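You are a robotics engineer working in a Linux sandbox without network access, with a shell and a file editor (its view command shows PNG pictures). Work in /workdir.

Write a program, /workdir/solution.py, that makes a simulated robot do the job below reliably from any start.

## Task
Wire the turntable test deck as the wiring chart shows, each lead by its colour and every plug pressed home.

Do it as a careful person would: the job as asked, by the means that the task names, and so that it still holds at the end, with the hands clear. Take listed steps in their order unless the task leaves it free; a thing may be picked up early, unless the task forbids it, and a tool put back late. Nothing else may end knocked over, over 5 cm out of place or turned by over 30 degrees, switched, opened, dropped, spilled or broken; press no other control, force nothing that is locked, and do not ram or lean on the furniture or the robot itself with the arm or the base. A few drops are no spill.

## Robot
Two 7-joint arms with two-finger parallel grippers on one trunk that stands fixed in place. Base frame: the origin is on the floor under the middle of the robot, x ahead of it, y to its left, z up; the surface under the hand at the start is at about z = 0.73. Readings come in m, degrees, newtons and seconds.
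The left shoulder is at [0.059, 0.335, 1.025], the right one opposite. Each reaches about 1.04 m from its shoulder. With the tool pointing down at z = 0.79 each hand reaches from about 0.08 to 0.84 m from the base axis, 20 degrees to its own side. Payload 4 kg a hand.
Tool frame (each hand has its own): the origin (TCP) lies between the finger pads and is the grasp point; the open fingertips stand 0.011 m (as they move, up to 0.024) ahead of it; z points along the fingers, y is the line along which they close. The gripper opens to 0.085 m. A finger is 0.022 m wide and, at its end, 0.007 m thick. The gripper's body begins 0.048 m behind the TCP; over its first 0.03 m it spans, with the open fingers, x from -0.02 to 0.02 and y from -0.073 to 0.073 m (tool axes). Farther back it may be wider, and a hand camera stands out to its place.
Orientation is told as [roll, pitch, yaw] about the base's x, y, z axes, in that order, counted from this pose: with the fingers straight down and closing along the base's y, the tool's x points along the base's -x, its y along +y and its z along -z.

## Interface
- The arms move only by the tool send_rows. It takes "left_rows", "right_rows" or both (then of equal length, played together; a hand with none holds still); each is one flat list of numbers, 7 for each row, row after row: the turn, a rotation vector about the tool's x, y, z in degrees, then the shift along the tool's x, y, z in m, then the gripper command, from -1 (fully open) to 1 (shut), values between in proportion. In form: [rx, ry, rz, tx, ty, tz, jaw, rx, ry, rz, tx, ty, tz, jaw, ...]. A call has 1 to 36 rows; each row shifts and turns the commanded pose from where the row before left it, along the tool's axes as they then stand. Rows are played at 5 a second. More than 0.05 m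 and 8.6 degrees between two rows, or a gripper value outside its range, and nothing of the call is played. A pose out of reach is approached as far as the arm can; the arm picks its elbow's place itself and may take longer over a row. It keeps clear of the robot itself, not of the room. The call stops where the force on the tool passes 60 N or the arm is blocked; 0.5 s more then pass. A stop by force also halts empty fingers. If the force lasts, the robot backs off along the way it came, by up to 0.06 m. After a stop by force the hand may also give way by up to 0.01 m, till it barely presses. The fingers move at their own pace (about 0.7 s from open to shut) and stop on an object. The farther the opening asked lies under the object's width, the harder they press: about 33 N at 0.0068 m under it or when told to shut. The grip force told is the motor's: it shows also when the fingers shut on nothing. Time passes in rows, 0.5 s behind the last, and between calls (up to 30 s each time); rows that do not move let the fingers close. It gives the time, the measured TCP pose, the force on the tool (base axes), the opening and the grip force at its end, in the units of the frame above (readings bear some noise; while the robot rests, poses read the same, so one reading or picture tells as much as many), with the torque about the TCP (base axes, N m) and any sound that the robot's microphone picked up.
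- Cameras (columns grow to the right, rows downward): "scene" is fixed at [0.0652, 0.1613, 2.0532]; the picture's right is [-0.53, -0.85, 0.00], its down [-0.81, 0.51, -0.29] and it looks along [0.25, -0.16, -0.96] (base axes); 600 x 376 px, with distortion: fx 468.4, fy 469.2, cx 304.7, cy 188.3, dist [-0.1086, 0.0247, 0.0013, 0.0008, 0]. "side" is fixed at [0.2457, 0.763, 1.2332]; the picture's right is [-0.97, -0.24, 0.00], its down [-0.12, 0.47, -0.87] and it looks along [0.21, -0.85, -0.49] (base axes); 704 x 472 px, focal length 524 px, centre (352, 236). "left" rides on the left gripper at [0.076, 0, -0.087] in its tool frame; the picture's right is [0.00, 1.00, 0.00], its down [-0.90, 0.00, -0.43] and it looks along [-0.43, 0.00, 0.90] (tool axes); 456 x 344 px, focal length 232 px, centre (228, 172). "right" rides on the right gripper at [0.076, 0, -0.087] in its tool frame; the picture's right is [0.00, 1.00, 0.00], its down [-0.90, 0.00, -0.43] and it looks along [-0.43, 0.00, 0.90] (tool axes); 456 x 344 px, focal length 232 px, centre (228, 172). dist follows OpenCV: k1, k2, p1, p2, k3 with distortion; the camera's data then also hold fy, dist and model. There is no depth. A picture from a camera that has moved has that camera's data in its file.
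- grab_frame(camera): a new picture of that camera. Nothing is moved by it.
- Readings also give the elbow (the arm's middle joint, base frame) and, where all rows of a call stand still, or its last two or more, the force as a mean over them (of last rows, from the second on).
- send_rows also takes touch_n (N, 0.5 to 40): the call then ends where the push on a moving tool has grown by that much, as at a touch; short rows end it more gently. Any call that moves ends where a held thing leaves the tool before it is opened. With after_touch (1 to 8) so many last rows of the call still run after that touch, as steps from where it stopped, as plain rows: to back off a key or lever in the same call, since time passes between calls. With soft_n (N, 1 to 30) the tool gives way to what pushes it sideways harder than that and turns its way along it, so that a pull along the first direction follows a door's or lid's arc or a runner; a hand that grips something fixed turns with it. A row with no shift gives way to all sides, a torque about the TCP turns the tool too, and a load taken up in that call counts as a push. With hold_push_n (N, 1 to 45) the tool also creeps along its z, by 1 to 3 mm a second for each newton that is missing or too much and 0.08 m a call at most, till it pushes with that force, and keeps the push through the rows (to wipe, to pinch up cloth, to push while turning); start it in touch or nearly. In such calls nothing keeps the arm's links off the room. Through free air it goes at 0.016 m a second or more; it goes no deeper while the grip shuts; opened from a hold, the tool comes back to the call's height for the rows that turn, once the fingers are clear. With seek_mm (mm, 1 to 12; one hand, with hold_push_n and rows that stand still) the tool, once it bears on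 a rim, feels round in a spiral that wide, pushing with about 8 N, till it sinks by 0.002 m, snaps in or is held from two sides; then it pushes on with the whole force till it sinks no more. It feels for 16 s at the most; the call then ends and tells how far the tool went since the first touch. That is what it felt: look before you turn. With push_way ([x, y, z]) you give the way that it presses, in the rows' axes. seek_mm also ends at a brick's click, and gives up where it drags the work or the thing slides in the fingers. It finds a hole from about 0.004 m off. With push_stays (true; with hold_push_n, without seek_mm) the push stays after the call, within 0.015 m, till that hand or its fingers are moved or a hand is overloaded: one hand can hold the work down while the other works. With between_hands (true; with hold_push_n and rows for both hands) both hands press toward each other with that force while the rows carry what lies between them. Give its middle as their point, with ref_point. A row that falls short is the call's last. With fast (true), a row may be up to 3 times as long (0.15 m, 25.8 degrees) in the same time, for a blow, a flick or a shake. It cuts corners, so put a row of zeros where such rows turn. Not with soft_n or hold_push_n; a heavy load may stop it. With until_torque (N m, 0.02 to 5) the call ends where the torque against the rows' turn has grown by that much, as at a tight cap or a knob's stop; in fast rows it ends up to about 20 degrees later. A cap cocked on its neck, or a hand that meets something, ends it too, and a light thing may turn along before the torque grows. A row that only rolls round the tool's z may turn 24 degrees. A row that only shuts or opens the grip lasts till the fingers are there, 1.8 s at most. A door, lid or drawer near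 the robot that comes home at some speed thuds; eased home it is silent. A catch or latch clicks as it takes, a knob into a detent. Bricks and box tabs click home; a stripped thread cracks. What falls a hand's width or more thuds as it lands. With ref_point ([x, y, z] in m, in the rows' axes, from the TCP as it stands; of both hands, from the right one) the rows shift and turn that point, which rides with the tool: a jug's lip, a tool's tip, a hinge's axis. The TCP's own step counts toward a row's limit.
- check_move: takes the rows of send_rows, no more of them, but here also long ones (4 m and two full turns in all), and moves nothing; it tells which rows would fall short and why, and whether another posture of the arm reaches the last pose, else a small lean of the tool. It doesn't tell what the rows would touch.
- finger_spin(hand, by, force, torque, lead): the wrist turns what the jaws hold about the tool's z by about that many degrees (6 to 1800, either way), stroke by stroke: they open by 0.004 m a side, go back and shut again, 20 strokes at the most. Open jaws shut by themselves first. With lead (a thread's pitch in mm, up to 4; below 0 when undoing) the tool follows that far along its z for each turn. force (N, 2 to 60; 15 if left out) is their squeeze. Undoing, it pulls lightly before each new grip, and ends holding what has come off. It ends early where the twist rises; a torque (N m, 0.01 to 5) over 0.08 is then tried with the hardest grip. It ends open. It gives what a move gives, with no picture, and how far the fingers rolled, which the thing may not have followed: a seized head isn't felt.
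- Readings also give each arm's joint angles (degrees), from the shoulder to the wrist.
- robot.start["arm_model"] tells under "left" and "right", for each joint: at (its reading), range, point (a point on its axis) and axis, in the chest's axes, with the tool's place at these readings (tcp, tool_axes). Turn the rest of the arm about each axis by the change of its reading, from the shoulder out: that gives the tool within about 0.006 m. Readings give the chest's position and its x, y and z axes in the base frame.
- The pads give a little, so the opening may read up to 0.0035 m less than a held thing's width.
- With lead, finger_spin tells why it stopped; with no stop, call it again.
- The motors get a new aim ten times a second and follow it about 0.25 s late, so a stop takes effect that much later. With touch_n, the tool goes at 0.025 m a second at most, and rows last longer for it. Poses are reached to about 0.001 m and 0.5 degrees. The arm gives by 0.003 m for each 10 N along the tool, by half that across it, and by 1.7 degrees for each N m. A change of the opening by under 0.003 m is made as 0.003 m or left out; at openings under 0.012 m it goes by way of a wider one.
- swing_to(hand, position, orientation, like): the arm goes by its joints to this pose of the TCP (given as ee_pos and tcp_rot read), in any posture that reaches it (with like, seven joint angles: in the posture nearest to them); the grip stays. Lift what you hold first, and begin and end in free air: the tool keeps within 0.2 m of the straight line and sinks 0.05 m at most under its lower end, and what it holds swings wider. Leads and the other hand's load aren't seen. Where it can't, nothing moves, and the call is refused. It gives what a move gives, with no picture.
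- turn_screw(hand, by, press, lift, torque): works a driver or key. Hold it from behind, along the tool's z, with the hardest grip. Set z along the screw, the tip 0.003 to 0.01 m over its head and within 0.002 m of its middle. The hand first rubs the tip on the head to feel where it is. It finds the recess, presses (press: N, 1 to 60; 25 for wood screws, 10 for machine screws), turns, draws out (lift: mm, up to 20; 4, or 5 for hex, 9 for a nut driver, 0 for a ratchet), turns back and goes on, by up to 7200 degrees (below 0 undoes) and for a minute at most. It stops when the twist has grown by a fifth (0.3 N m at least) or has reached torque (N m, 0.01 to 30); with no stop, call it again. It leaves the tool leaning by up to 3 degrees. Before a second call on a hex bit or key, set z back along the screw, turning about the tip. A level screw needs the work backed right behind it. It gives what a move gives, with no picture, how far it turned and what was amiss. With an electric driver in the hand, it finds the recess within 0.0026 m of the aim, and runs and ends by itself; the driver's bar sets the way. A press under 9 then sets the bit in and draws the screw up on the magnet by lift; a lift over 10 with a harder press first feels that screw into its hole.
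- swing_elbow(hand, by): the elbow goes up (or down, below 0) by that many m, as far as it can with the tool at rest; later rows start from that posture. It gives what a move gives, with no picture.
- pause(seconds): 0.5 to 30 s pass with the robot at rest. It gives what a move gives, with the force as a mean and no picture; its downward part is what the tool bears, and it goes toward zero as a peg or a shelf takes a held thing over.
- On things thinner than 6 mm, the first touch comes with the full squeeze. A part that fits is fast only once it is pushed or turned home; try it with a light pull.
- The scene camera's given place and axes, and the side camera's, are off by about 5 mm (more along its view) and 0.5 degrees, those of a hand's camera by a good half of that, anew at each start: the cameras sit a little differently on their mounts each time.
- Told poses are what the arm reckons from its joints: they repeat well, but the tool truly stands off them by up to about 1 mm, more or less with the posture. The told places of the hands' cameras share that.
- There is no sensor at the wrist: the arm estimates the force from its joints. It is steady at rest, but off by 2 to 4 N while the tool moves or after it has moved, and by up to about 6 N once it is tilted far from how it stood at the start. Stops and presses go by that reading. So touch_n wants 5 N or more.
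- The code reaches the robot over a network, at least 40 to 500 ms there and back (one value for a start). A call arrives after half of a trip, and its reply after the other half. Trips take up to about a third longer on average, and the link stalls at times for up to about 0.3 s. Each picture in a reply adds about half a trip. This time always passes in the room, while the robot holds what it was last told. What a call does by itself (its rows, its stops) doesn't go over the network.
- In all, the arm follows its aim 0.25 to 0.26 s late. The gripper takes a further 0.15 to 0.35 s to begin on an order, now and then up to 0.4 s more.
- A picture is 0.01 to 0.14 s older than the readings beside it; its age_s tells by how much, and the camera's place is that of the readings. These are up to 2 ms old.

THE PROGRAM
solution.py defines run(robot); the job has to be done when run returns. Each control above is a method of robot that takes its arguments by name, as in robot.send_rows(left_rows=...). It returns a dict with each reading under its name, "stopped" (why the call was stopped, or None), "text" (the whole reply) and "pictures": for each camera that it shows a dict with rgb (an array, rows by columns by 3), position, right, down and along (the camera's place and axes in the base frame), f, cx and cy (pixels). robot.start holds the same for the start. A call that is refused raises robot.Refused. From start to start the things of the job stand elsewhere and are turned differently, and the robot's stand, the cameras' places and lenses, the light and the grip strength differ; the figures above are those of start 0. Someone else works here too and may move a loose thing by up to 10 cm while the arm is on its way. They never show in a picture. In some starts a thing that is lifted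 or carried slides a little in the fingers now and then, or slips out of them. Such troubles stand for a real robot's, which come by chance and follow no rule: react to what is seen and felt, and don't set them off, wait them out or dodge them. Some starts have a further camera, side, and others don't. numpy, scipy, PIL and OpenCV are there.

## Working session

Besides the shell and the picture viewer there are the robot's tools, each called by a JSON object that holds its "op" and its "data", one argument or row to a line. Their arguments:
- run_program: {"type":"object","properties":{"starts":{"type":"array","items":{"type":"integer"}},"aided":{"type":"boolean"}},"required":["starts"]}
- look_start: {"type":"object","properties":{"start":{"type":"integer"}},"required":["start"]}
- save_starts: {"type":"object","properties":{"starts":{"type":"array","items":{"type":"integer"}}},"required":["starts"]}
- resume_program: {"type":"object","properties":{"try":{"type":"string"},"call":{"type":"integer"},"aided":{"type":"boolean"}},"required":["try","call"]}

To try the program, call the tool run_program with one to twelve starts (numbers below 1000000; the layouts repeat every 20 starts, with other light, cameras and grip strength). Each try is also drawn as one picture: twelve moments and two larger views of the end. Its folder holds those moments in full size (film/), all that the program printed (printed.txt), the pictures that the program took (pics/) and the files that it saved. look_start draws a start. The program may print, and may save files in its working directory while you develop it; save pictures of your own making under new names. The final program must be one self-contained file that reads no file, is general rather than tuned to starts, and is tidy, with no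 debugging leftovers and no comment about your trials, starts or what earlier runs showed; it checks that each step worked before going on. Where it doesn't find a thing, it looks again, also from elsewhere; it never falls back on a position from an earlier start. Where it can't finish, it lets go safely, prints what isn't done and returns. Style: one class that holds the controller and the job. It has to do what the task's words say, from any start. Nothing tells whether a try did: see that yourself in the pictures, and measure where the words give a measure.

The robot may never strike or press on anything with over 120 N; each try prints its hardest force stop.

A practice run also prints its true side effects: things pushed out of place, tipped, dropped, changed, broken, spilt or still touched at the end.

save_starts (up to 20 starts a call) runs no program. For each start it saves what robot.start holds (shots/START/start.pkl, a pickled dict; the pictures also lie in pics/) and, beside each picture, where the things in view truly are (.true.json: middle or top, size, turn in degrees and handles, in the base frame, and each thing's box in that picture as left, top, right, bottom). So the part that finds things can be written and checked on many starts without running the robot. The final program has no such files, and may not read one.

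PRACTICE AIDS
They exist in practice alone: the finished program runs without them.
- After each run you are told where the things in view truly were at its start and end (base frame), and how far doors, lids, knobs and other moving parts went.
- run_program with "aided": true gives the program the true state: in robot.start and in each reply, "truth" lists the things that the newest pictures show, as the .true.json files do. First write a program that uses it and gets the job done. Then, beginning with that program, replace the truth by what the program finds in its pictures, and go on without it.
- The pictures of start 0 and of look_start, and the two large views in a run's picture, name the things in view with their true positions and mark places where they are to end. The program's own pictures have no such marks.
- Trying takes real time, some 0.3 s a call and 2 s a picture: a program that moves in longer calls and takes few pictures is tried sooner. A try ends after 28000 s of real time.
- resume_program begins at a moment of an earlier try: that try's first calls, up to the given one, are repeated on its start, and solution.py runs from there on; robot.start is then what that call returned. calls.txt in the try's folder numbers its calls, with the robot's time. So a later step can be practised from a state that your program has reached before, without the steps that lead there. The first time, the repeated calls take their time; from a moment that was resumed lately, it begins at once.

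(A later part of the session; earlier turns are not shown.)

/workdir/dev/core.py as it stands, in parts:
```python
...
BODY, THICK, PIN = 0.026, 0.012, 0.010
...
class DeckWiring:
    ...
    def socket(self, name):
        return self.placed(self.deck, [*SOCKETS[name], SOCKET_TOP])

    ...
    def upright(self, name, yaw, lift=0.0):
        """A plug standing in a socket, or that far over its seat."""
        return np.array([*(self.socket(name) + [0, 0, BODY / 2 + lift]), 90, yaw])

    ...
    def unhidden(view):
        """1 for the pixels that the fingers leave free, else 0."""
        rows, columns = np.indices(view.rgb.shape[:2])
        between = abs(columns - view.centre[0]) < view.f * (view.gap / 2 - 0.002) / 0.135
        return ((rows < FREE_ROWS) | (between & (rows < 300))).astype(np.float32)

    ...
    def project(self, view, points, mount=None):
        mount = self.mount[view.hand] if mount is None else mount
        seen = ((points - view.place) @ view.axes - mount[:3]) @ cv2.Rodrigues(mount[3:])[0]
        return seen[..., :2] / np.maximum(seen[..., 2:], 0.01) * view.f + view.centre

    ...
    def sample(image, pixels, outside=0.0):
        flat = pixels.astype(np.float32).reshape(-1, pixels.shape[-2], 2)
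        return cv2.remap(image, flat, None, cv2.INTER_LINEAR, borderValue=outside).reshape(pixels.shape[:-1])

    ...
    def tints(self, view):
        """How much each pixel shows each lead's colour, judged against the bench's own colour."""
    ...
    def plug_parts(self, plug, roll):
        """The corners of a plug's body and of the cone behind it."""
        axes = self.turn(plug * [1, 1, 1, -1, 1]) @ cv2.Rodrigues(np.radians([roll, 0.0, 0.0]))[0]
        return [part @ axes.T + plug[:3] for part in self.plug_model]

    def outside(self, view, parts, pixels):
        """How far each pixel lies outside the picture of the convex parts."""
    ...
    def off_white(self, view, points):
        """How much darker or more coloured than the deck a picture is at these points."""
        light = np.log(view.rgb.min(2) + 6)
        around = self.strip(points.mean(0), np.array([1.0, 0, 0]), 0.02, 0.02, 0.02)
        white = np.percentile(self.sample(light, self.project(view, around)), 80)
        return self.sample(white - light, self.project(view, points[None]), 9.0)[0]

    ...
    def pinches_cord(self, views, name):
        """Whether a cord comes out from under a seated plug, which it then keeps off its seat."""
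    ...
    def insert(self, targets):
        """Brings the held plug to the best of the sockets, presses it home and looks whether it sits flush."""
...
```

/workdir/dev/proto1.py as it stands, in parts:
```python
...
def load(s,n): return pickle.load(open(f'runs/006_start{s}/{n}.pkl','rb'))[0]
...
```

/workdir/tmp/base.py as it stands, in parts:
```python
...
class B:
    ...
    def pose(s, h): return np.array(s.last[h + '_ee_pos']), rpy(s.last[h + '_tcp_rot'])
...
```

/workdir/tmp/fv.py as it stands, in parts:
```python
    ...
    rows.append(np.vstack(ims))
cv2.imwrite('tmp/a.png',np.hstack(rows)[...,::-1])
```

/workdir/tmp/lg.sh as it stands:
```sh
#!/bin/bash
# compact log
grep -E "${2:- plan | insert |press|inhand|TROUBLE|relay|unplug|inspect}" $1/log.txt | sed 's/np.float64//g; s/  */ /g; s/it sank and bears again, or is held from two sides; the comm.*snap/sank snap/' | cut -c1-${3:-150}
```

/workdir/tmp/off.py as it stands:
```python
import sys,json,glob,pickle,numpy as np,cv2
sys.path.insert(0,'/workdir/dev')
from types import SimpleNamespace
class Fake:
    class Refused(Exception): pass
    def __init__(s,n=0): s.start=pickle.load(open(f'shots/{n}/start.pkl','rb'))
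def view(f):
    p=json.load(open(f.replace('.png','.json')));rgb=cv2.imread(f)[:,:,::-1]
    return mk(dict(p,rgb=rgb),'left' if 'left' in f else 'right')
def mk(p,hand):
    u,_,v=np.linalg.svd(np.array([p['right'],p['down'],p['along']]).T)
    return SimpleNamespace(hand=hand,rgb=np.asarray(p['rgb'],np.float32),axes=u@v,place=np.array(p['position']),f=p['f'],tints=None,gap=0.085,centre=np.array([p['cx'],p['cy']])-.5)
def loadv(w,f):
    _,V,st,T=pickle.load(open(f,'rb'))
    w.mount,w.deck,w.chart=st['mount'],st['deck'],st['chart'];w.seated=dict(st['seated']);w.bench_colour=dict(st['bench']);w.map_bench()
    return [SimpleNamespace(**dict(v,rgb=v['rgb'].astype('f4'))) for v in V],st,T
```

```bash
cd /workdir && tmp/lg.sh runs/019_start152 ' plan blue| insert |press|push|TROUBLE|relay|unplug|short \[|pop|retrace|inhand|inspect blue|landings|outof|elbow' 210 | sed -n '/plan blue/,$p' | head -48
```

```text
[958 818] plan blue B 120 right 45 0.028 15 6.24
[972 828] insert right B 120 15 44.8 
[998 859] short [ 0.21 0.263 1.095 -14.831 15. ] [ 5.3 -1.3 3.6] [-0.5, -1.4, 0.6] [77.0, 39.7, -13.6, 42.5, 22.9, 93.3, 109.6]
[999 860] short [ 0.21 0.263 1.095 -14.831 15. ] [ 5.3 -1.6 4. ] [-0.5, -1.5, 0.6] [77.0, 39.6, -13.6, 42.5, 22.9, 93.3, 109.6]
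[999 860] TROUBLE blue the right hand fell short
[999 860] retrace
[1063 911] inspect blue [ 0.308 -0.3175 0.7412 23.1684 306.5133] [0.91, 0.75] err [0.3 0.2 0.2] yaw 1 tilt 65
[1063 912] inspect blue [ 0.3614 -0.3466 0.7371 1.2168 308.509 ] [0.87, 0.61] err [ 1.3 -0.7 1. ] yaw 2 tilt 90
[1070 917] landings [('N', -120, (1.16), True), ('B', -120, (2.17), True), ('N', 120, (3.24), True), ('B', -70, (5.13), True), ('B', 130, (4.62), True)]
[1070 920] plan blue B -70 right 45 0.028 -15 6.24
[1083 926] insert right B -70 -15 45.0 
[1108 963] inhand err [-3.7 1.1 -2. ] yaw 0 tilt 1
[1116 985] press B snap [-0.5 0.3 0.2] -4.6 0.004 it sank and bears again, or is held fro
[1161 1017] inspect blue [ 0.4984 -0.1808 0.736 -0.4943 118.53 ] [0.9, 0.68] err [-0.2 0.8 0. ] yaw 1 tilt 90
[1172 1023] plan blue N None left 52 0.028 30 5.34
[1184 1030] insert left N None 30 51.9 0.0
[1195 1051] inhand err [-1. 0.1 1. ] yaw 0 tilt 3
[1213 1085] press N None [-5.3 -1.8 6.1] -1.1 0.0077 
[1219 1098] push N False [-10.4, -0.5, 31.4] 13.8
[1237 1138] press N None [-10.8 -9.1 -12. ] -8.7 -0.0119 
[1244 1152] TROUBLE blue the plug did not go home in N
[1300 1210] inspect blue [ 0.3254 0.0627 0.7407 -16.9455 161.1281] [0.86, 0.64] err [-0.1 0.2 -0.8] yaw 4 tilt 110
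[1313 1217] unplug blue ['B']
[1330 1241] heard pop
[1330 1243] landings [('N', -120, (2.52), True), ('B', -130, (3.85), True), ('N', 130, (3.8), True), ('B', 140, (5.73), True), ('N', 60, (5.66), True)]
[1330 1249] insert right N 130 60 45.0 
[1335 1257] TROUBLE blue the right hand was stopped: stopped in row 4 (right hand): the held thing left the tool; the commanded pose is now the measured one
[1337 1261] short [ 0.387 0.026 0.875 -44.802 -15.423] [-0.1 -4.6 -4. ] [-0.6, -9.1, -7.4] [44.1, 48.5, -46.4, 107.7, 79.4, 81.6, 32.5]
[1342 1277] TROUBLE laying the right hand was stopped: stopped in row 17 (right hand): the arm was blocked (hand on something outside); the commanded pose is now the measured one
[1392 1329] inspect blue [ 0.2981 -0.1084 0.7388 -4.939 162.577 ] [0.88, 0.67] err [-0.1 0.1 -1.7] yaw 8 tilt 99
[1392 1330] inspect blue [ 0.3476 -0.1042 0.7389 -4.3865 69.4853] [0.8, 0.64] err [0.9 1.1 0.3] yaw -7 tilt 94
[1405 1339] landings [('N', -120, (1.06), True), ('B', -130, (3.05), True), ('B', 130, (5.05), True), ('N', 90, (3.32), False), ('B', -100, (3.47), False), ('N', 60, (5.41), True), ('N', -150, (4.41), True)]
[1405 1340] TROUBLE blue no plug can be taken
[1437 1363] inspect blue [ 0.2984 -0.1083 0.7389 -5.2748 162.5914] [0.88, 0.66] err [ 0.1 0.2 -1.7] yaw 8 tilt 99
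[1437 1364] inspect blue [ 0.3478 -0.1039 0.739 -4.1792 69.7669] [0.81, 0.62] err [1.1 1.5 0.4] yaw -6 tilt 94
[1450 1373] landings [('N', -120, (1.03), True), ('B', -130, (2.55), True), ('B', 130, (5.04), True), ('N', 90, (3.32), False), ('B', -100, (3.43), False), ('N', 60, (5.41), True), ('N', -150, (4.42), True)]
[1450 1373] TROUBLE blue no plug can be taken
[1479 1394] inspect blue [ 0.2985 -0.1083 0.7389 -5.0886 162.6198] [0.88, 0.67] err [ 0.3 0.2 -1.7] yaw 8 tilt 99
[1479 1395] inspect blue [ 0.348 -0.1039 0.739 -4.4527 69.5769] [0.82, 0.65] err [1.3 1.4 0.4] yaw -6 tilt 94
[1492 1404] landings [('N', -120, (1.03), True), ('B', -130, (2.6), True), ('B', 130, (5.22), True), ('N', 90, (3.31), False), ('B', -100, (3.46), False), ('N', 60, (5.43), True), ('N', -150, (4.39), True)]
[1492 1405] relay blue left 90
[1562 1476] inspect blue [ 0.3356 -0.1057 0.7375 -4.1981 72.5324] [0.75, 0.55] err [0.1 0.5 1.9] yaw -17 tilt 90
[1562 1478] inspect blue [ 0.2717 -0.1065 0.7422 9.3621 253.6482] [0.65, 0.56] err [ 3.1 10.2 1.3] yaw 18 tilt 61
[1576 1487] landings [('N', -120, (1.05), True), ('B', -130, (1.1), False), ('B', 130, (5.06), True), ('B', -100, (3.45), False), ('N', 100, (3.63), False), ('N', -150, (4.48), True), ('N', 60, (5.78), True), (
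[1576 1488] TROUBLE blue no plug can be taken
[1647 1537] inspect blue [ 0.3356 -0.1058 0.7373 -2.9381 72.7799] [0.76, 0.57] err [0.1 0.4 1.5] yaw -17 tilt 90
[1647 1539] inspect blue [ 0.2708 -0.1086 0.7429 16.6178 437.0638] [0.69, 0.77] err [-0.2 -1.3 1.5] yaw 21 tilt 61
[1661 1548] landings [('N', -120, (1.05), True), ('B', -130, (1.1), False), ('B', 130, (5.06), True), ('B', -100, (3.44), False), ('N', 100, (3.64), False), ('N', -150, (4.48), True), ('N', 60, (5.78), True), (
```

```bash
cd /workdir && tmp/lg.sh runs/019_start216 ' plan blue| insert |press|push|TROUBLE|relay|unplug|short \[|pop|retrace|inhand|inspect blue|landings|outof|elbow|stands' 210 | sed -n '/inspect blue/,$p' | awk 'NR<=20 || /plan|insert|stopped|pop|stands/' | head -60
```

```text
[750 664] inspect blue [ 0.3513 -0.3411 0.7364 0.3743 10.4193] [0.92, 0.7] err [-0.6 1. 0.3] yaw 0 tilt 90
[750 665] inspect blue [ 0.359 -0.3841 0.7364 -0.5888 10.7132] [0.91, 0.69] err [-0.9 0.9 0.5] yaw 1 tilt 90
[757 670] landings [('N', -120, (1.24), True), ('B', -120, (2.59), True), ('B', 120, (2.71), True), ('N', 120, (3.17), True), ('B', -70, (5.15), True)]
[757 674] plan blue B -120 right 52 0.028 -60 6.05
[773 682] insert right B -120 -60 51.8 
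[799 717] inhand err [-0.1 -2.6 -2. ] yaw 0 tilt 0
[806 725] press B snap [-0.2 -1. -1.1] -8.8 -0.0006 it sank and bears again, or is held fro
[813 731] push B False [-9.1, -4.4, 29.0] 15.6
[863 764] inspect blue [ 0.3231 -0.2298 0.7367 0.6096 42.8263] [0.91, 0.71] err [-0.6 0.8 0.7] yaw 36 tilt 90
[870 767] plan blue N None right 52 0.028 30 3.35
[881 777] insert right N None 30 51.9 0.0
[891 793] inhand err [ 1.7 -0.6 0. ] yaw -1 tilt 1
[896 799] press N snap [ 2. -0.6 0.6] -4.8 0.0023 it sank and bears again, or is held fro
[941 825] stands OUT 1.19 4
[941 825] stands COM 1.11 4
[941 825] stands IN 1.21 4
[941 825] stands L 1.15 4
[941 825] stands NO 1.03 4
[941 825] stands A 0.96 4
[941 825] stands B 0.46 4
[941 826] stands N 1.03 4
[1021 875] heard pop
[1021 880] insert right N -120 -210 51.9 
[1036 899] TROUBLE blue the right hand was stopped: stopped in row 12 (right hand): the force on the tool changed by as much as was asked; the commanded pose now lies on the row's line, as far along as the tool
[1038 901] TROUBLE laying the right hand was stopped: stopped in row 3 (right hand): the held thing left the tool; the commanded pose is now the measured one
[1515 1223] stands OUT 1.28 4
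[1515 1223] stands COM 1.18 4
[1515 1223] stands IN 1.27 4
[1515 1223] stands L 1.11 4
[1515 1223] stands NO 1.05 4
[1515 1223] stands A 1.03 4
[1893 1516] plan blue B 120 right 45 0.028 15 8.76
[1906 1527] insert right B 120 15 45.2 
[1921 1551] TROUBLE blue the right hand was stopped: stopped in row 14 (right hand): the force on the tool changed by as much as was asked; the commanded pose now lies on the row's line, as far along as the too
[1993 1617] plan blue N 120 right 39 0.028 -270 9.28
[2010 1629] insert right N 120 -270 39.2 
[2024 1653] TROUBLE blue the right hand was stopped: stopped in row 14 (right hand): the held thing left the tool; the commanded pose is now the measured one
[2062 1678] stands OUT 1.2 4
[2062 1678] stands COM 1.2 4
[2062 1678] stands IN 1.3 4
[2062 1678] stands L 1.01 4
[2062 1678] stands NO 0.91 4
[2062 1679] stands A 0.74 4
```

View /workdir/runs/019_start216/film.png

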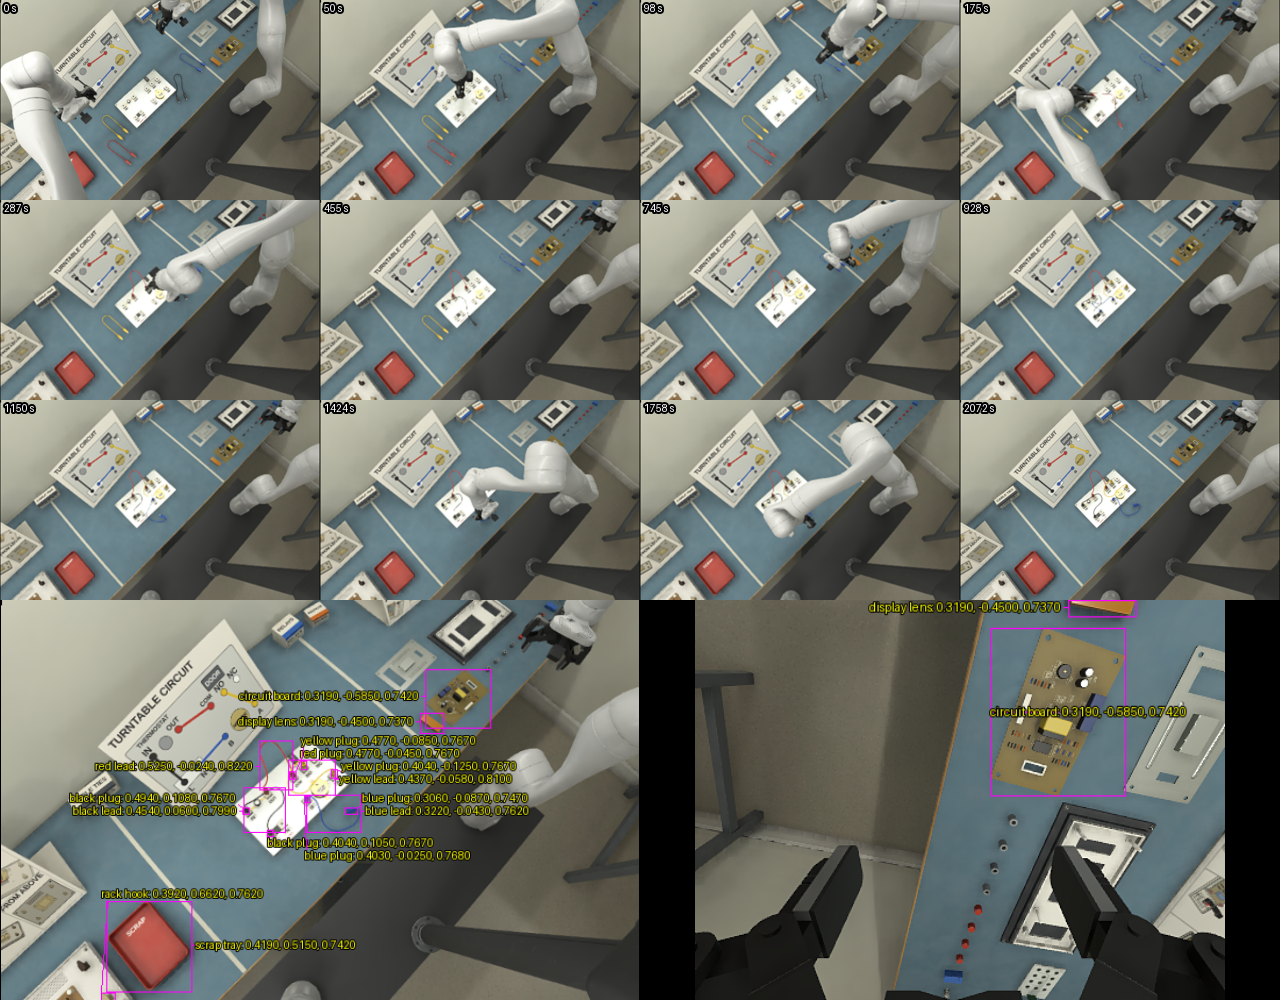

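```bash
cd /workdir && cat > tmp/dk.py <<'E'
import sys; sys.path.insert(0,'tmp')
from off import *
import core
w=core.DeckWiring(Fake()); w.note=lambda *a:print(*a)
rows=[]
for a in sys.argv[1:]:
    f,name=a.split(':')
    V,st,T=loadv(w,f); ims=[]
    body=w.socket(name)+np.outer(np.linspace(0.008,core.BODY-0.002,9),[0,0,1])
    for v in V:
        u,r=w.project(v,body[4]); M=np.array([[5,0,125-5*u],[0,5,125-5*r]],float)
        im=cv2.warpAffine(v.rgb,M,(250,250),flags=cv2.INTER_CUBIC).clip(0,255).astype('u1')
        for p in w.project(v,body): cv2.circle(im,tuple(np.rint(M@[*p,1]).astype(int)),1,(0,255,0),-1)
        ims.append(im); print(np.round(w.off_white(v,body),1).tolist().__repr__().replace('0000000','')[:0],round(float(np.median(w.off_white(v,body))),2),end=' ')
    print(); ims+=[0*ims[0]]*(4-len(ims)); rows.append(np.hstack(ims))
cv2.imwrite('tmp/a.png',np.vstack(rows)[...,::-1])
E
ls runs/019_start216/*deck*; f=$(ls runs/019_start216/*deck* | head -1); g=$(ls runs/019_start216/*deck* | tail -1); python tmp/dk.py $f:B $f:N $g:A $g:N; grep -h stands runs/019_*/log.txt | awk '{print $4,$5}' | sort -k2 -n | head -12 | tr '\n' ' '
```

```text
runs/019_start216/v045_deck.pkl
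runs/019_start216/v063_deck.pkl
runs/019_start216/v083_deck.pkl
 1.07  1.42  1.63  0.46 
 1.09  1.32  1.48  1.18 
 1.09  1.2  1.08  1.17 
 -0.07  0.14  0.05  -0.08 
B 0.46 A 0.74 A 0.77 N 0.78 A 0.8 A 0.87 B 0.9 L 0.9 N 0.91 NO 0.91 A 0.95 B 0.95 
```

View /workdir/tmp/a.png

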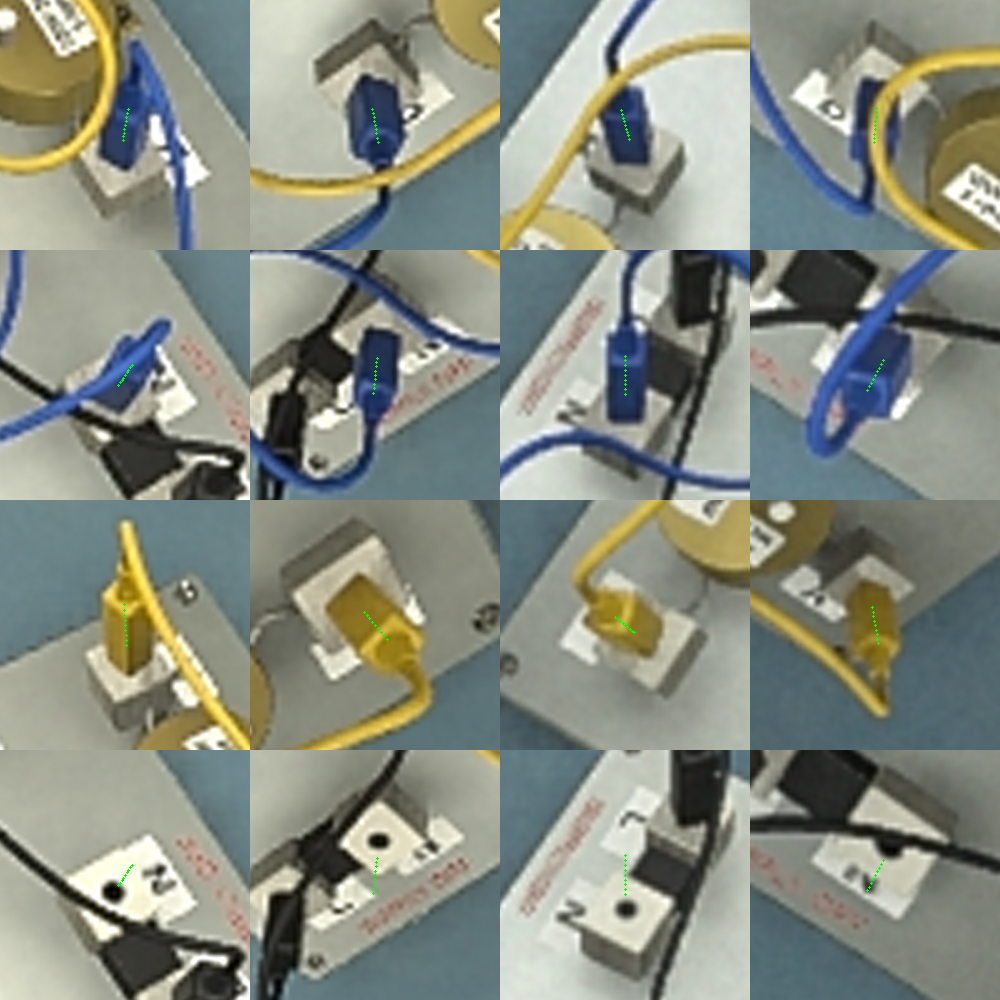

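```bash
cd /workdir && cat tmp/ov2.py | head -20; grep -n "inhand\|press " runs/019_start152/log.txt | cut -c1-90 | tail -8; ls runs/019_start152/*over*; for s in 173 128 258 107; do echo == $s; tmp/lg.sh runs/019_start$s 'TROUBLE|relay|unplug|short \[|pop|retrace|outof|elbow|None \[' 200; done
```

```text
import pickle,sys,cv2,numpy as np,glob
ims=[]
for f in sorted(sum([glob.glob(d+'/v*_over.pkl') for d in sys.argv[2:]],[])):
    v=pickle.load(open(f,'rb'))[0]
    im=cv2.resize(v['rgb'][145:225,188:268],None,fx=2.2,fy=2.2,interpolation=cv2.INTER_CUBIC)[::-1,::-1].copy()
    cv2.putText(im,f.split('start')[1].split('_')[0].replace('/v',':'),(2,12),0,0.45,(0,255,0),1)
    ims.append(im)
n=9
while len(ims)%n: ims.append(ims[0]*0)
cv2.imwrite(sys.argv[1],np.vstack([np.hstack(ims[i:i+n]) for i in range(0,len(ims),n)])[...,::-1])
325:[2499 2306] inhand err [0.3 1.1 3. ] yaw 0 tilt 3
327:[2503 2311] press B snap [-1.   1.5  2.6] -3.1 0.0049  it sank and bears again, or is 
338:[2607 2406] inhand err [1.  0.1 1. ] yaw 0 tilt 4
339:[2611 2413] press N None [-0.3 -0.3  2.8] -3.1 0.0059  it sank and bears again, or is 
346:[2658 2492] inhand err [0.3 0.1 8. ] yaw 0 tilt 1
348:[2675 2522] press B snap [-0.8  0.2 11.8] -0.9 0.015 
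359:[2784 2626] inhand err [-0.7 -1.9 -6. ] yaw 0 tilt 2
361:[2790 2637] press B snap [ 0.1  0.  -4.7] -2.6 -0.0014  it sank and bears again, or is
runs/019_start152/v004_hover.pkl
runs/019_start152/v005_over.pkl
runs/019_start152/v009_hover.pkl
runs/019_start152/v012_hover.pkl
runs/019_start152/v015_hover.pkl
runs/019_start152/v016_over.pkl
runs/019_start152/v021_hover.pkl
runs/019_start152/v022_over.pkl
runs/019_start152/v026_hover.pkl
runs/019_start152/v027_over.pkl
runs/019_start152/v032_hover.pkl
runs/019_start152/v033_over.pkl
runs/019_start152/v035_over.pkl
runs/019_start152/v039_hover.pkl
runs/019_start152/v040_over.pkl
runs/019_start152/v045_hover.pkl
runs/019_start152/v049_hover.pkl
runs/019_start152/v050_over.pkl
runs/019_start152/v054_hover.pkl
runs/019_start152/v055_over.pkl
runs/019_start152/v067_hover.pkl
runs/019_start152/v107_hover.pkl
runs/019_start152/v108_over.pkl
runs/019_start152/v111_hover.pkl
runs/019_start152/v112_over.pkl
runs/019_start152/v114_over.pkl
runs/019_start152/v118_over.pkl
runs/019_start152/v120_over.pkl
runs/019_start152/v124_over.pkl
== 173
[185 183] press OUT None [-0.4 0.3 4.6] -0.5 0.0079 
[565 527] short [ 0.367 0.172 0.802 37.985 -20.502] [ 4.8 -2.1 -3.2] [0.1, 2.2, -0.7] [23.8, 75.4, -53.2, 53.5, 15.6, 77.4, 103.4]
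[566 527] short [ 0.367 0.172 0.802 37.985 -20.502] [ 5. -2.2 -2.7] [0.1, 1.9, -0.8] [23.8, 75.3, -53.2, 53.5, 15.6, 77.4, 103.4]
[566 527] TROUBLE yellow the right hand fell short
[670 616] short [ 0.161 -0.129 1.012 -18.887 60. ] [ 5.7 0.4 -2.3] [1.2, 2.8, -1.1] [63.9, 41.1, -41.7, 66.0, 32.0, 99.9, 17.8]
[671 618] short [ 0.161 -0.129 1.012 -18.887 60. ] [ 5.7 0.3 -2. ] [1.2, 2.8, -1.1] [63.9, 41.1, -41.7, 66.0, 32.0, 99.9, 17.9]
[671 618] TROUBLE yellow the left hand fell short
[741 676] TROUBLE yellow no plug can be taken
[780 709] TROUBLE yellow no plug can be taken
[825 739] relay yellow right 90
[961 867] press A None [-0.8 8.8 4.8] -1.8 0.0082 it sank and bears again, or is held fro
[975 887] press A None [-0.8 9.3 1.7] -2.6 0.005 it sank and bears again, or is held fro
[978 892] TROUBLE yellow the plug did not go home in A
[1115 1021] heard pop
[1153 1080] press NO None [0.3 0. 1.6] -5.1 0.0043 it sank and bears again, or is held fro
[1248 1172] press A None [-2.9 -0.3 -0. ] -7.8 -0.0002 it sank and bears again, or is held from
== 128
[513 480] relay yellow left 60
[747 697] heard pop
[773 748] press NO None [-1.3 -0.3 5.4] -1.0 0.0089 
[796 783] heard pop
[808 804] press NO None [ 0.1 -1.2 2.7] -3.9 0.005 it sank and bears again, or is held fro
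[820 830] press NO None [-0.9 -2.4 5. ] -9.6 0.0065 it sank and bears again, or is held fro
[826 840] TROUBLE yellow the plug did not go home in NO
[939 940] press NO None [-0.4 0.7 5.6] -1.0 0.0077 
[966 978] press NO None [-0.3 0.5 5.6] -0.9 0.0077 
[974 990] TROUBLE yellow the plug did not go home in NO
[1043 1045] unplug yellow ['A']
[1061 1057] heard pop
[1152 1144] short [ 0.348 -0.011 0.808 20.172 0.224] [4.3 0.5 4.6] [0.4, 1.3, -2.1] [9.1, 57.3, -53.9, 90.7, 29.9, 65.4, 111.7]
[1153 1145] short [ 0.348 -0.011 0.808 20.172 0.224] [4.3 0.6 4.7] [0.4, 1.3, -2.1] [9.1, 57.3, -53.9, 90.7, 29.9, 65.4, 111.7]
[1153 1145] TROUBLE yellow the right hand fell short
[1155 1148] short [ 0.348 -0.011 0.868 20.172 0.224] [ 4.4 -0.4 4.9] [-0.1, 1.9, -1.8] [7.8, 52.3, -57.2, 87.9, 26.0, 72.4, 112.6]
[1156 1149] short [ 0.348 -0.011 0.868 20.172 0.224] [ 4.4 -0.2 4.6] [-0.2, 1.8, -1.9] [7.8, 52.3, -57.2, 87.9, 26.0, 72.4, 112.6]
[1156 1149] TROUBLE laying the right hand fell short
== 258
[469 431] short [ 0.448 0.232 0.802 37.944 -80.659] [-5.2 0.2 -7.7] [0.0, 0.8, 1.8] [21.3, 62.9, -40.5, 80.4, 4.8, 24.5, 58.9]
[470 431] short [ 0.448 0.232 0.802 37.944 -80.659] [-5.2 0.5 -7.5] [0.1, 0.5, 1.8] [21.3, 62.8, -40.5, 80.3, 4.8, 24.6, 58.9]
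[470 431] TROUBLE black the right hand fell short
[570 510] press L None [-1.5 1.1 3.8] -4.2 0.0066 it sank and bears again, or is held fro
== 107
[257 221] relay red left 90
[825 704] unplug yellow ['NO']
[848 717] heard pop
[962 806] unplug yellow ['A']
[984 822] heard pop
[1101 927] short [ 0.43 -0.287 0.778 46.262 127.936] [-1.9 -2.1 5.5] [-0.2, -0.3, 0.5] [62.7, 54.5, 0.7, 96.1, -22.1, -18.2, 13.6]
[1102 927] short [ 0.43 -0.287 0.778 46.262 127.936] [-1.9 -2.1 5.8] [-0.2, -0.3, 0.5] [62.7, 54.5, 0.7, 96.2, -22.1, -18.2, 13.6]
[1102 927] TROUBLE yellow the left hand fell short
[1164 965] relay yellow right 75
[1299 1072] heard pop
```

```bash
cd /workdir && tmp/lg.sh runs/019_start128 ' insert |press|push|inhand|pinch|higher' 120 | sed -n '/insert.* A /,$p' | head -36; python - <<'E'
import pickle,cv2,numpy as np,glob
def pick(run,idx):
    F=sorted(glob.glob(f'runs/019_start{run}/v*_over.pkl')); return [F[i] for i in idx if i<len(F)]
ims=[]
for f in pick(128,range(5,11))+pick(152,[8,9,10])+pick(173,[4,5,6]):
    v=pickle.load(open(f,'rb'))[0]
    im=cv2.resize(v['rgb'][120:250,163:293],None,fx=2,fy=2,interpolation=cv2.INTER_CUBIC)[::-1,::-1].copy()
    cv2.putText(im,f.split('start')[1].split('_')[0].replace('/v',':'),(2,12),0,0.45,(0,255,0),1); ims.append(im)
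cv2.imwrite('tmp/a.png',np.vstack([np.hstack(ims[i:i+4]) for i in range(0,12,4)])[...,::-1])
E
```

```text
[605 553] insert left A 120 45 45.5 
[631 591] inhand err [-2.9 -1.1 3. ] yaw 0 tilt 0
[636 598] press A snap [-0.3 0.1 1.2] -3.1 0.0055 it sank and bears again, or is held from
[643 603] pinch A 0.5 true z 0 tilt 1
[713 646] insert right NO None -240 52.0 0.0
[726 667] inhand err [-2.3 -0.1 1. ] yaw 1 tilt 1
[731 678] press NO snap [ 0.7 -0.6 2. ] -6.7 0.0064 it sank and bears again, or is held fro
[738 685] pinch NO 1.13 true z 0 tilt 4
[747 697] insert right NO None -270 52.0 -0.03
[756 711] inhand err [-1.3 0.9 0. ] yaw 0 tilt 3
[773 748] press NO None [-1.3 -0.3 5.4] -1.0 0.0089 
[779 762] push NO True [-0.5, -1.2, 2.5] 0.0
[786 771] pinch NO 0.82 true z 0 tilt 3
[796 783] insert right NO None -285 51.3 0.03
[804 797] inhand err [-0.3 1.9 1. ] yaw 0 tilt 1
[808 804] press NO None [ 0.1 -1.2 2.7] -3.9 0.005 it sank and bears again, or is held fro
[810 808] push NO False [-2.5, -1.0, 1.6] 0.0
[820 830] press NO None [-0.9 -2.4 5. ] -9.6 0.0065 it sank and bears again, or is held fro
[822 835] push NO False [-3.5, -2.9, 4.1] 0.0
[912 903] insert left NO None 30 45.2 0.0
[922 917] inhand err [ 0.7 -0.1 0. ] yaw 0 tilt 1
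[939 940] press NO None [-0.4 0.7 5.6] -1.0 0.0077 
[945 948] push NO False [-2.4, 0.4, 0.3] 0.0
[966 978] press NO None [-0.3 0.5 5.6] -0.9 0.0077 
[971 986] push NO False [-2.3, 0.1, 1.3] 0.0
[1061 1061] insert left NO 150 45 45.5 
[1087 1095] inhand err [-0.3 0.9 1. ] yaw -1 tilt 1
[1091 1102] press NO snap [-0.4 -0.3 0.9] -3.9 0.0037 it sank and bears again, or is held from
[1098 1107] pinch NO 0.02 true z 0 tilt 3
[1151 1142] insert right A None -15 38.9 0.0
[1228 1206] insert right A None -30 45.2 0.0
[1236 1221] inhand err [ 0.1 -1.1 -1. ] yaw -2 tilt 5
[1243 1231] press A snap [ 0.1 -0.1 0.6] -9.7 0.003 it sank and bears again, or is held fro
[1249 1236] pinch A 0.1 true z 0 tilt 0
[1311 1280] insert right B -120 -60 51.9 
[1336 1318] inhand err [-3. 1.9 3. ] yaw 0 tilt 1
```

View /workdir/tmp/a.png

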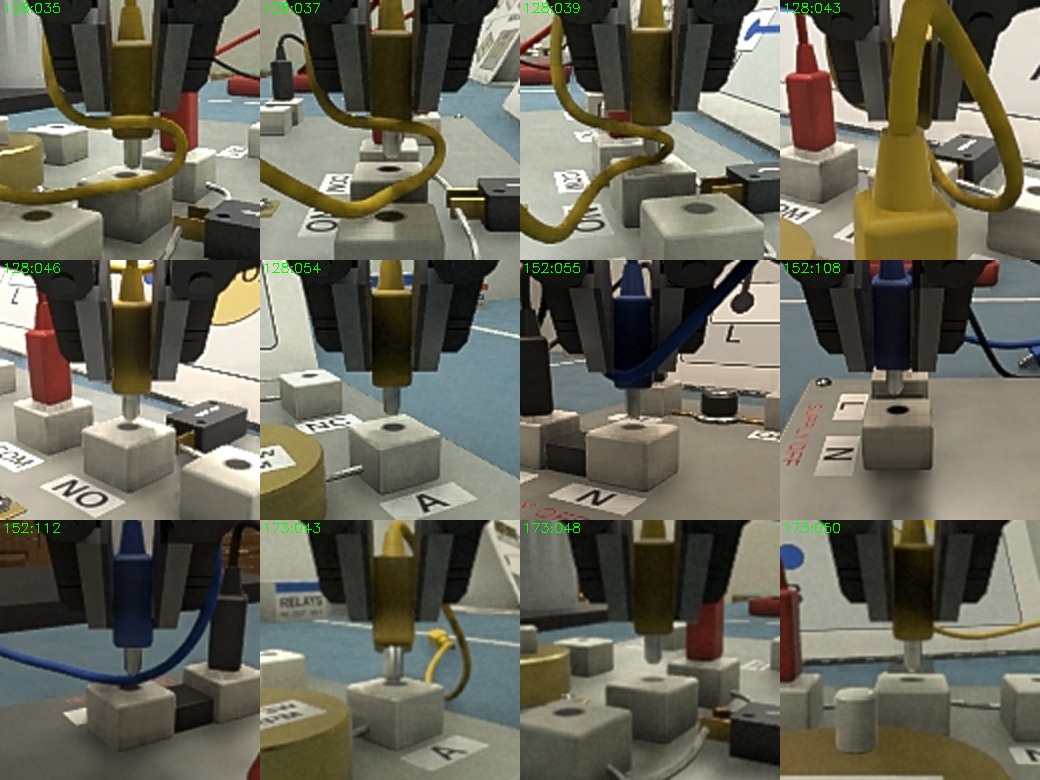

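```bash
cd /workdir && grep -H pinch runs/019_*/log.txt | sed 's/runs.019_start//; s/.log.txt:/ /' | awk '$6>0.55 || $9!=0' | cut -c1-70; grep -h pinch runs/019_*/log.txt | wc -l; python - <<'E'
import pickle,glob,numpy as np,sys
sys.path.insert(0,'dev')
for run in (107,279,152):
    last={}
    for f in sorted(glob.glob(f'runs/019_start{run}/v*.pkl')):
        T=pickle.load(open(f,'rb'))[3] or []
        for t in T:
            if 'plug' in t['name'] and 0.7665<t['centre'][2]<0.772 and t['tilt']<12:
                k=(t['name'][:3],round(t['centre'][0],1),round(t['centre'][1]*25))
                v=(round(t['centre'][2]*1000)-767,t['tilt'])
                if last.get(k,(0,0))[0]!=v[0]: print(run,f[-16:-4],k,last.get(k),'->',v)
                last[k]=v
E
```

```text
107 [624 542] pinch L 0.09 true z 1 tilt 4
107 [1035 889] pinch A 0.15 true z 1 tilt 3
107 [1289 1063] pinch NO 0.87 true z 0 tilt 1
128 [738 685] pinch NO 1.13 true z 0 tilt 4
128 [786 771] pinch NO 0.82 true z 0 tilt 3
152 [754 659] pinch NO 0.82 true z 0 tilt 2
152 [2461 2242] pinch N 1.01 true z 0 tilt 0
152 [2620 2422] pinch N 1.39 true z 0 tilt 2
152 [2685 2533] pinch B 0.16 true z 6 tilt 2
173 [1105 1012] pinch NO 0.88 true z 0 tilt 3
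194 [599 567] pinch NO 0.77 true z 0 tilt 3
216 [611 565] pinch NO 0.59 true z 0 tilt 2
237 [751 660] pinch NO 0.59 true z 0 tilt 0
279 [729 668] pinch NO 0.08 true z 1 tilt 4
92
107 07/v025_seat ('bla', 0.4, 3) None -> (1, 4)
107 07/v039_seat ('yel', 0.4, -3) (0, 2) -> (1, 3)
279 79/v033_seat ('yel', 0.5, -1) None -> (1, 4)
152 /v058_survey ('yel', 0.4, -2) (0, 2) -> (1, 3)
152 /v058_survey ('yel', 0.5, -1) (0, 1) -> (1, 3)
```

```bash
cd /workdir && cat > tmp/zf.py <<'E'
import sys; sys.path.insert(0,'tmp')
from off import *
import core
from core import *
w=core.DeckWiring(Fake()); w.error_seat=lambda n:''
sc=[0]
w.note=lambda *a: sc.__setitem__(0,a[2])
WIR={'L':'black','IN':'black','OUT':'red','COM':'red','NO':'yellow','A':'yellow','N':'blue','B':'blue'}
out=[]
for f in sorted(glob.glob('runs/01[6-9]*/v*_seat.pkl')):
    V,st,T=loadv(w,f); name=st['colour']; w.pinches_cord(V,name)
    t=min([t for t in T if 'plug' in t['name']],key=lambda t:np.linalg.norm(np.array(t['centre'])-w.upright(name,0)[:3]))
    out.append((f,name,sc[0],round(t['centre'][2]*1000)-767,t['tilt']))
pickle.dump(out,open('tmp/seats.pkl','wb'))
print(len(out)); print(' '.join(o[0] for o in out if o[2]>0.8 and '019' in o[0][:9]))
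print([o[1:] for o in out if o[3]>=2])
E
python tmp/zf.py > tmp/o1; cat tmp/o1; python tmp/seat.py tmp/a.png $(sed -n 2p tmp/o1) >/dev/null; python -c "
import cv2,numpy as np
a=cv2.imread('tmp/a.png');h=a.shape[0]//600*300
b=a[h:2*h];a=np.hstack([a[:h],b]);cv2.imwrite('tmp/a.png',cv2.resize(a,None,fx=.65,fy=.65,interpolation=cv2.INTER_AREA))"
```

```text
150
runs/019_start107/v050_seat.pkl runs/019_start128/v036_seat.pkl runs/019_start128/v038_seat.pkl runs/019_start152/v034_seat.pkl runs/019_start152/v113_seat.pkl runs/019_start152/v119_seat.pkl runs/019_start173/v049_seat.pkl
[('COM', np.float32(1.26), 2, 3), ('IN', np.float32(1.19), 2, 1), ('IN', np.float32(0.97), 2, 3), ('B', np.float32(0.16), 6, 2)]
```

View /workdir/tmp/a.png

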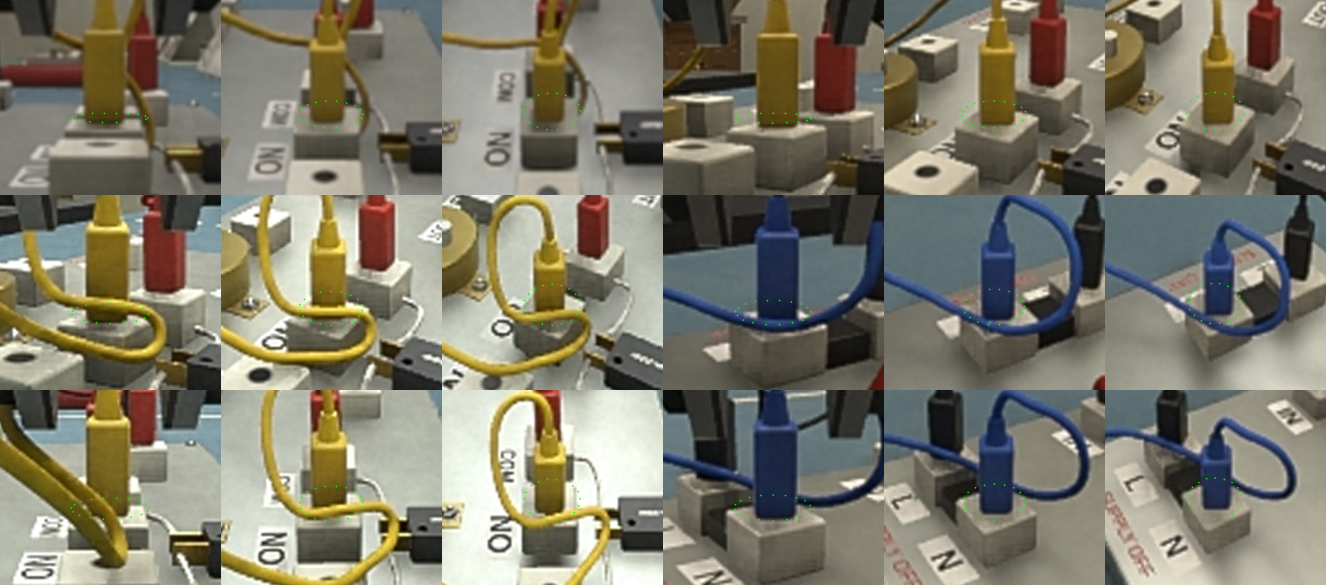

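```bash
cd /workdir && cat > tmp/zf2.py <<'E'
import sys; sys.path.insert(0,'tmp')
from off import *
import core
from core import *
np.set_printoptions(suppress=True,precision=2,linewidth=200)
w=core.DeckWiring(Fake()); w.note=lambda *a:None
WIR={'L':'black','IN':'black','OUT':'red','COM':'red','NO':'yellow','A':'yellow','N':'blue','B':'blue'}
def rise(self,views,name):
    seat=self.seated[name]
    plug=self.upright(name,seat.pose[4])
    windows,shown=[],[]
    for view in views:
        rows,columns=np.nonzero(self.unhidden(view))
        middle=self.project(view,plug[:3]+[0,0,BODY/2])
        reach=view.f*0.012/((plug[:3]-view.place)@view.axes[:,2])
        near=np.hypot(columns-middle[0],rows-middle[1])<reach
        windows.append((view,np.stack([columns[near],rows[near]],1)))
        if WIR[name]=='black' and MODE:
            light=np.log(view.rgb.max(2)+6)
            own=np.median(self.sample(light,self.project(view,(plug[:3]+np.outer(np.linspace(-.006,.008,8),[0,0,1]))[None])))
            tint=np.clip((own+0.7-light)/0.4,0,1)
        else: tint=self.tints(view)[WIR[name]]
        shown.append(tint[rows[near],columns[near]])
    shown=np.concatenate(shown)
    def misfit(x):
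        parts=self.plug_parts(plug+np.r_[x[:3],0,0],seat.roll)
        d=np.concatenate([self.outside(v,parts,p) for v,p in windows])
        return np.r_[0.5-0.5*np.tanh((d-x[3])/1.1)-shown,x/[0.0005,0.0005,0.01,0.3]]
    fit=min((least_squares(misfit,[0,0,z,0],x_scale=[.001,.001,.001,.5],max_nfev=25,loss='soft_l1',f_scale=.3) for z in (0,.004)),key=lambda f:f.cost)
    return fit.x*[1e3,1e3,1e3,1],np.mean(abs(fit.fun))
MODE=1
S=pickle.load(open('tmp/seats.pkl','rb'));R=[]
for f,name,sc,z,tilt in S:
    V,st,T=loadv(w,f); x,r=rise(w,V,name); R.append((*x,r,z,sc,list(WIR).index(name)//2))
    if sc>.8 or z>=2 or abs(x[2]-z)>1: print(f[5:-9],name,'ring %.2f true %d'%(sc,z),x,round(r,2))
R=np.array(R)
for k in range(4):
    Q=R[(R[:,5]==0)&(R[:,7]==k)];print(k,len(Q),np.percentile(Q[:,2],[0,5,25,50,75,95,100]))
E
time python tmp/zf2.py
```

```text
016_start2/v002 COM ring 1.26 true 2 [ 0.13 -0.    2.47 -0.62] 0.05
017_start3/v002 IN ring 1.19 true 2 [ 0.02 -0.84  1.94 -0.88] 0.13
017_start3/v004 IN ring 0.97 true 2 [ 1.5   0.09 -1.09 -0.8 ] 0.13
018_start15/v037 A ring 0.20 true 0 [-0.04  0.39  3.76 -0.66] 0.12
018_start15/v043 B ring 0.22 true 0 [-0.33  0.1  -1.18 -1.46] 0.09
018_start15/v048 N ring 0.03 true 0 [ 0.3  -0.01  1.29 -0.82] 0.07
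018_start6/v052 N ring 0.10 true 0 [-0.    0.22  1.25 -0.58] 0.07
018_start7/v054 A ring 1.05 true 0 [-0.66 -0.04  0.31 -0.67] 0.06
018_start8/v017 IN ring 0.16 true 0 [ 0.05 -0.03 -1.03 -0.37] 0.12
018_start8/v032 NO ring 0.44 true 0 [ 1.52 -0.05  1.5  -0.84] 0.06
018_start8/v037 A ring 0.13 true 0 [ 0.01 -1.22  1.23 -0.73] 0.08
018_start8/v056 N ring 1.91 true 0 [ 0.39 -0.03 -0.01 -0.32] 0.06
018_start9/v028 A ring 0.38 true 0 [ 0.07 -0.33  2.4  -0.55] 0.09
019_start107/v025 L ring 0.09 true 1 [ 0.12 -0.18 -0.71 -0.21] 0.11
019_start107/v031 NO ring 0.44 true 0 [-1.12  0.08  3.52 -0.68] 0.07
019_start107/v050 NO ring 0.87 true 0 [-1.23  1.7   1.22  0.09] 0.14
019_start107/v052 NO ring 0.38 true 0 [-1.01  1.27  2.31  0.07] 0.14
019_start107/v058 N ring 0.01 true 0 [-1.6  -0.08  1.1  -0.72] 0.07
019_start128/v036 NO ring 1.13 true 0 [-0.23 -1.31 -0.05 -0.5 ] 0.07
019_start128/v038 NO ring 0.82 true 0 [-0.62 -0.02  1.99 -0.46] 0.08
019_start128/v061 B ring 0.09 true 0 [-0.42  0.16  1.02 -0.55] 0.07
019_start131/v017 L ring 0.13 true 0 [-0.06 -0.7  -1.61 -1.27] 0.1
019_start152/v023 L ring 0.10 true 0 [ 0.29 -0.02 -1.56 -0.63] 0.11
019_start152/v034 NO ring 0.82 true 0 [ 1.33  0.01  0.19 -0.62] 0.06
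019_start152/v113 N ring 1.01 true 0 [ 1.18  0.85  0.83 -0.31] 0.07
019_start152/v119 N ring 1.39 true 0 [ 0.03 -0.93  0.54 -0.5 ] 0.09
019_start152/v121 B ring 0.16 true 6 [-0.72  0.37  6.01 -0.82] 0.08
019_start152/v125 B ring 0.10 true 0 [ 2.07  0.18  6.55 -0.57] 0.12
019_start173/v049 NO ring 0.88 true 0 [ 0.05 -0.32 -0.01 -0.88] 0.07
019_start173/v062 B ring 0.04 true 0 [-0.06  0.09  1.36 -0.91] 0.07
019_start194/v011 COM ring 0.32 true 0 [-0.53  0.02  1.13 -0.46] 0.06
019_start194/v039 B ring 0.04 true 0 [-0.75  0.11  1.58 -0.62] 0.07
019_start216/v017 IN ring 0.08 true 0 [ 0.3  -0.03 -1.07 -0.5 ] 0.09
019_start216/v039 B ring 0.05 true 0 [-0.37 -0.15 -1.08 -0.75] 0.07
019_start237/v006 OUT ring 0.11 true 0 [ 0.61 -0.03  1.12 -0.57] 0.06
019_start237/v044 N ring 0.03 true 0 [-0.05  0.    2.5  -1.46] 0.09
019_start258/v006 OUT ring 0.25 true 0 [-0.93  0.04 -1.02 -0.35] 0.08
019_start258/v024 L ring 0.14 true 0 [-0.07 -0.46 -1.5  -0.64] 0.11
019_start279/v028 A ring 0.06 true 0 [ 0.41  1.15  1.24 -0.5 ] 0.09
0 31 [-1.61 -1.53 -0.61 -0.38 -0.13  0.5   0.67]
1 34 [-1.02 -0.27  0.09  0.31  0.47  0.87  1.13]
2 40 [-0.71 -0.63 -0.06  0.26  0.91  2.46  3.76]
3 38 [-1.18 -0.48  0.03  0.38  0.83  1.72  6.55]
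real	0m28.045s
user	0m27.775s
sys	0m0.456s
```

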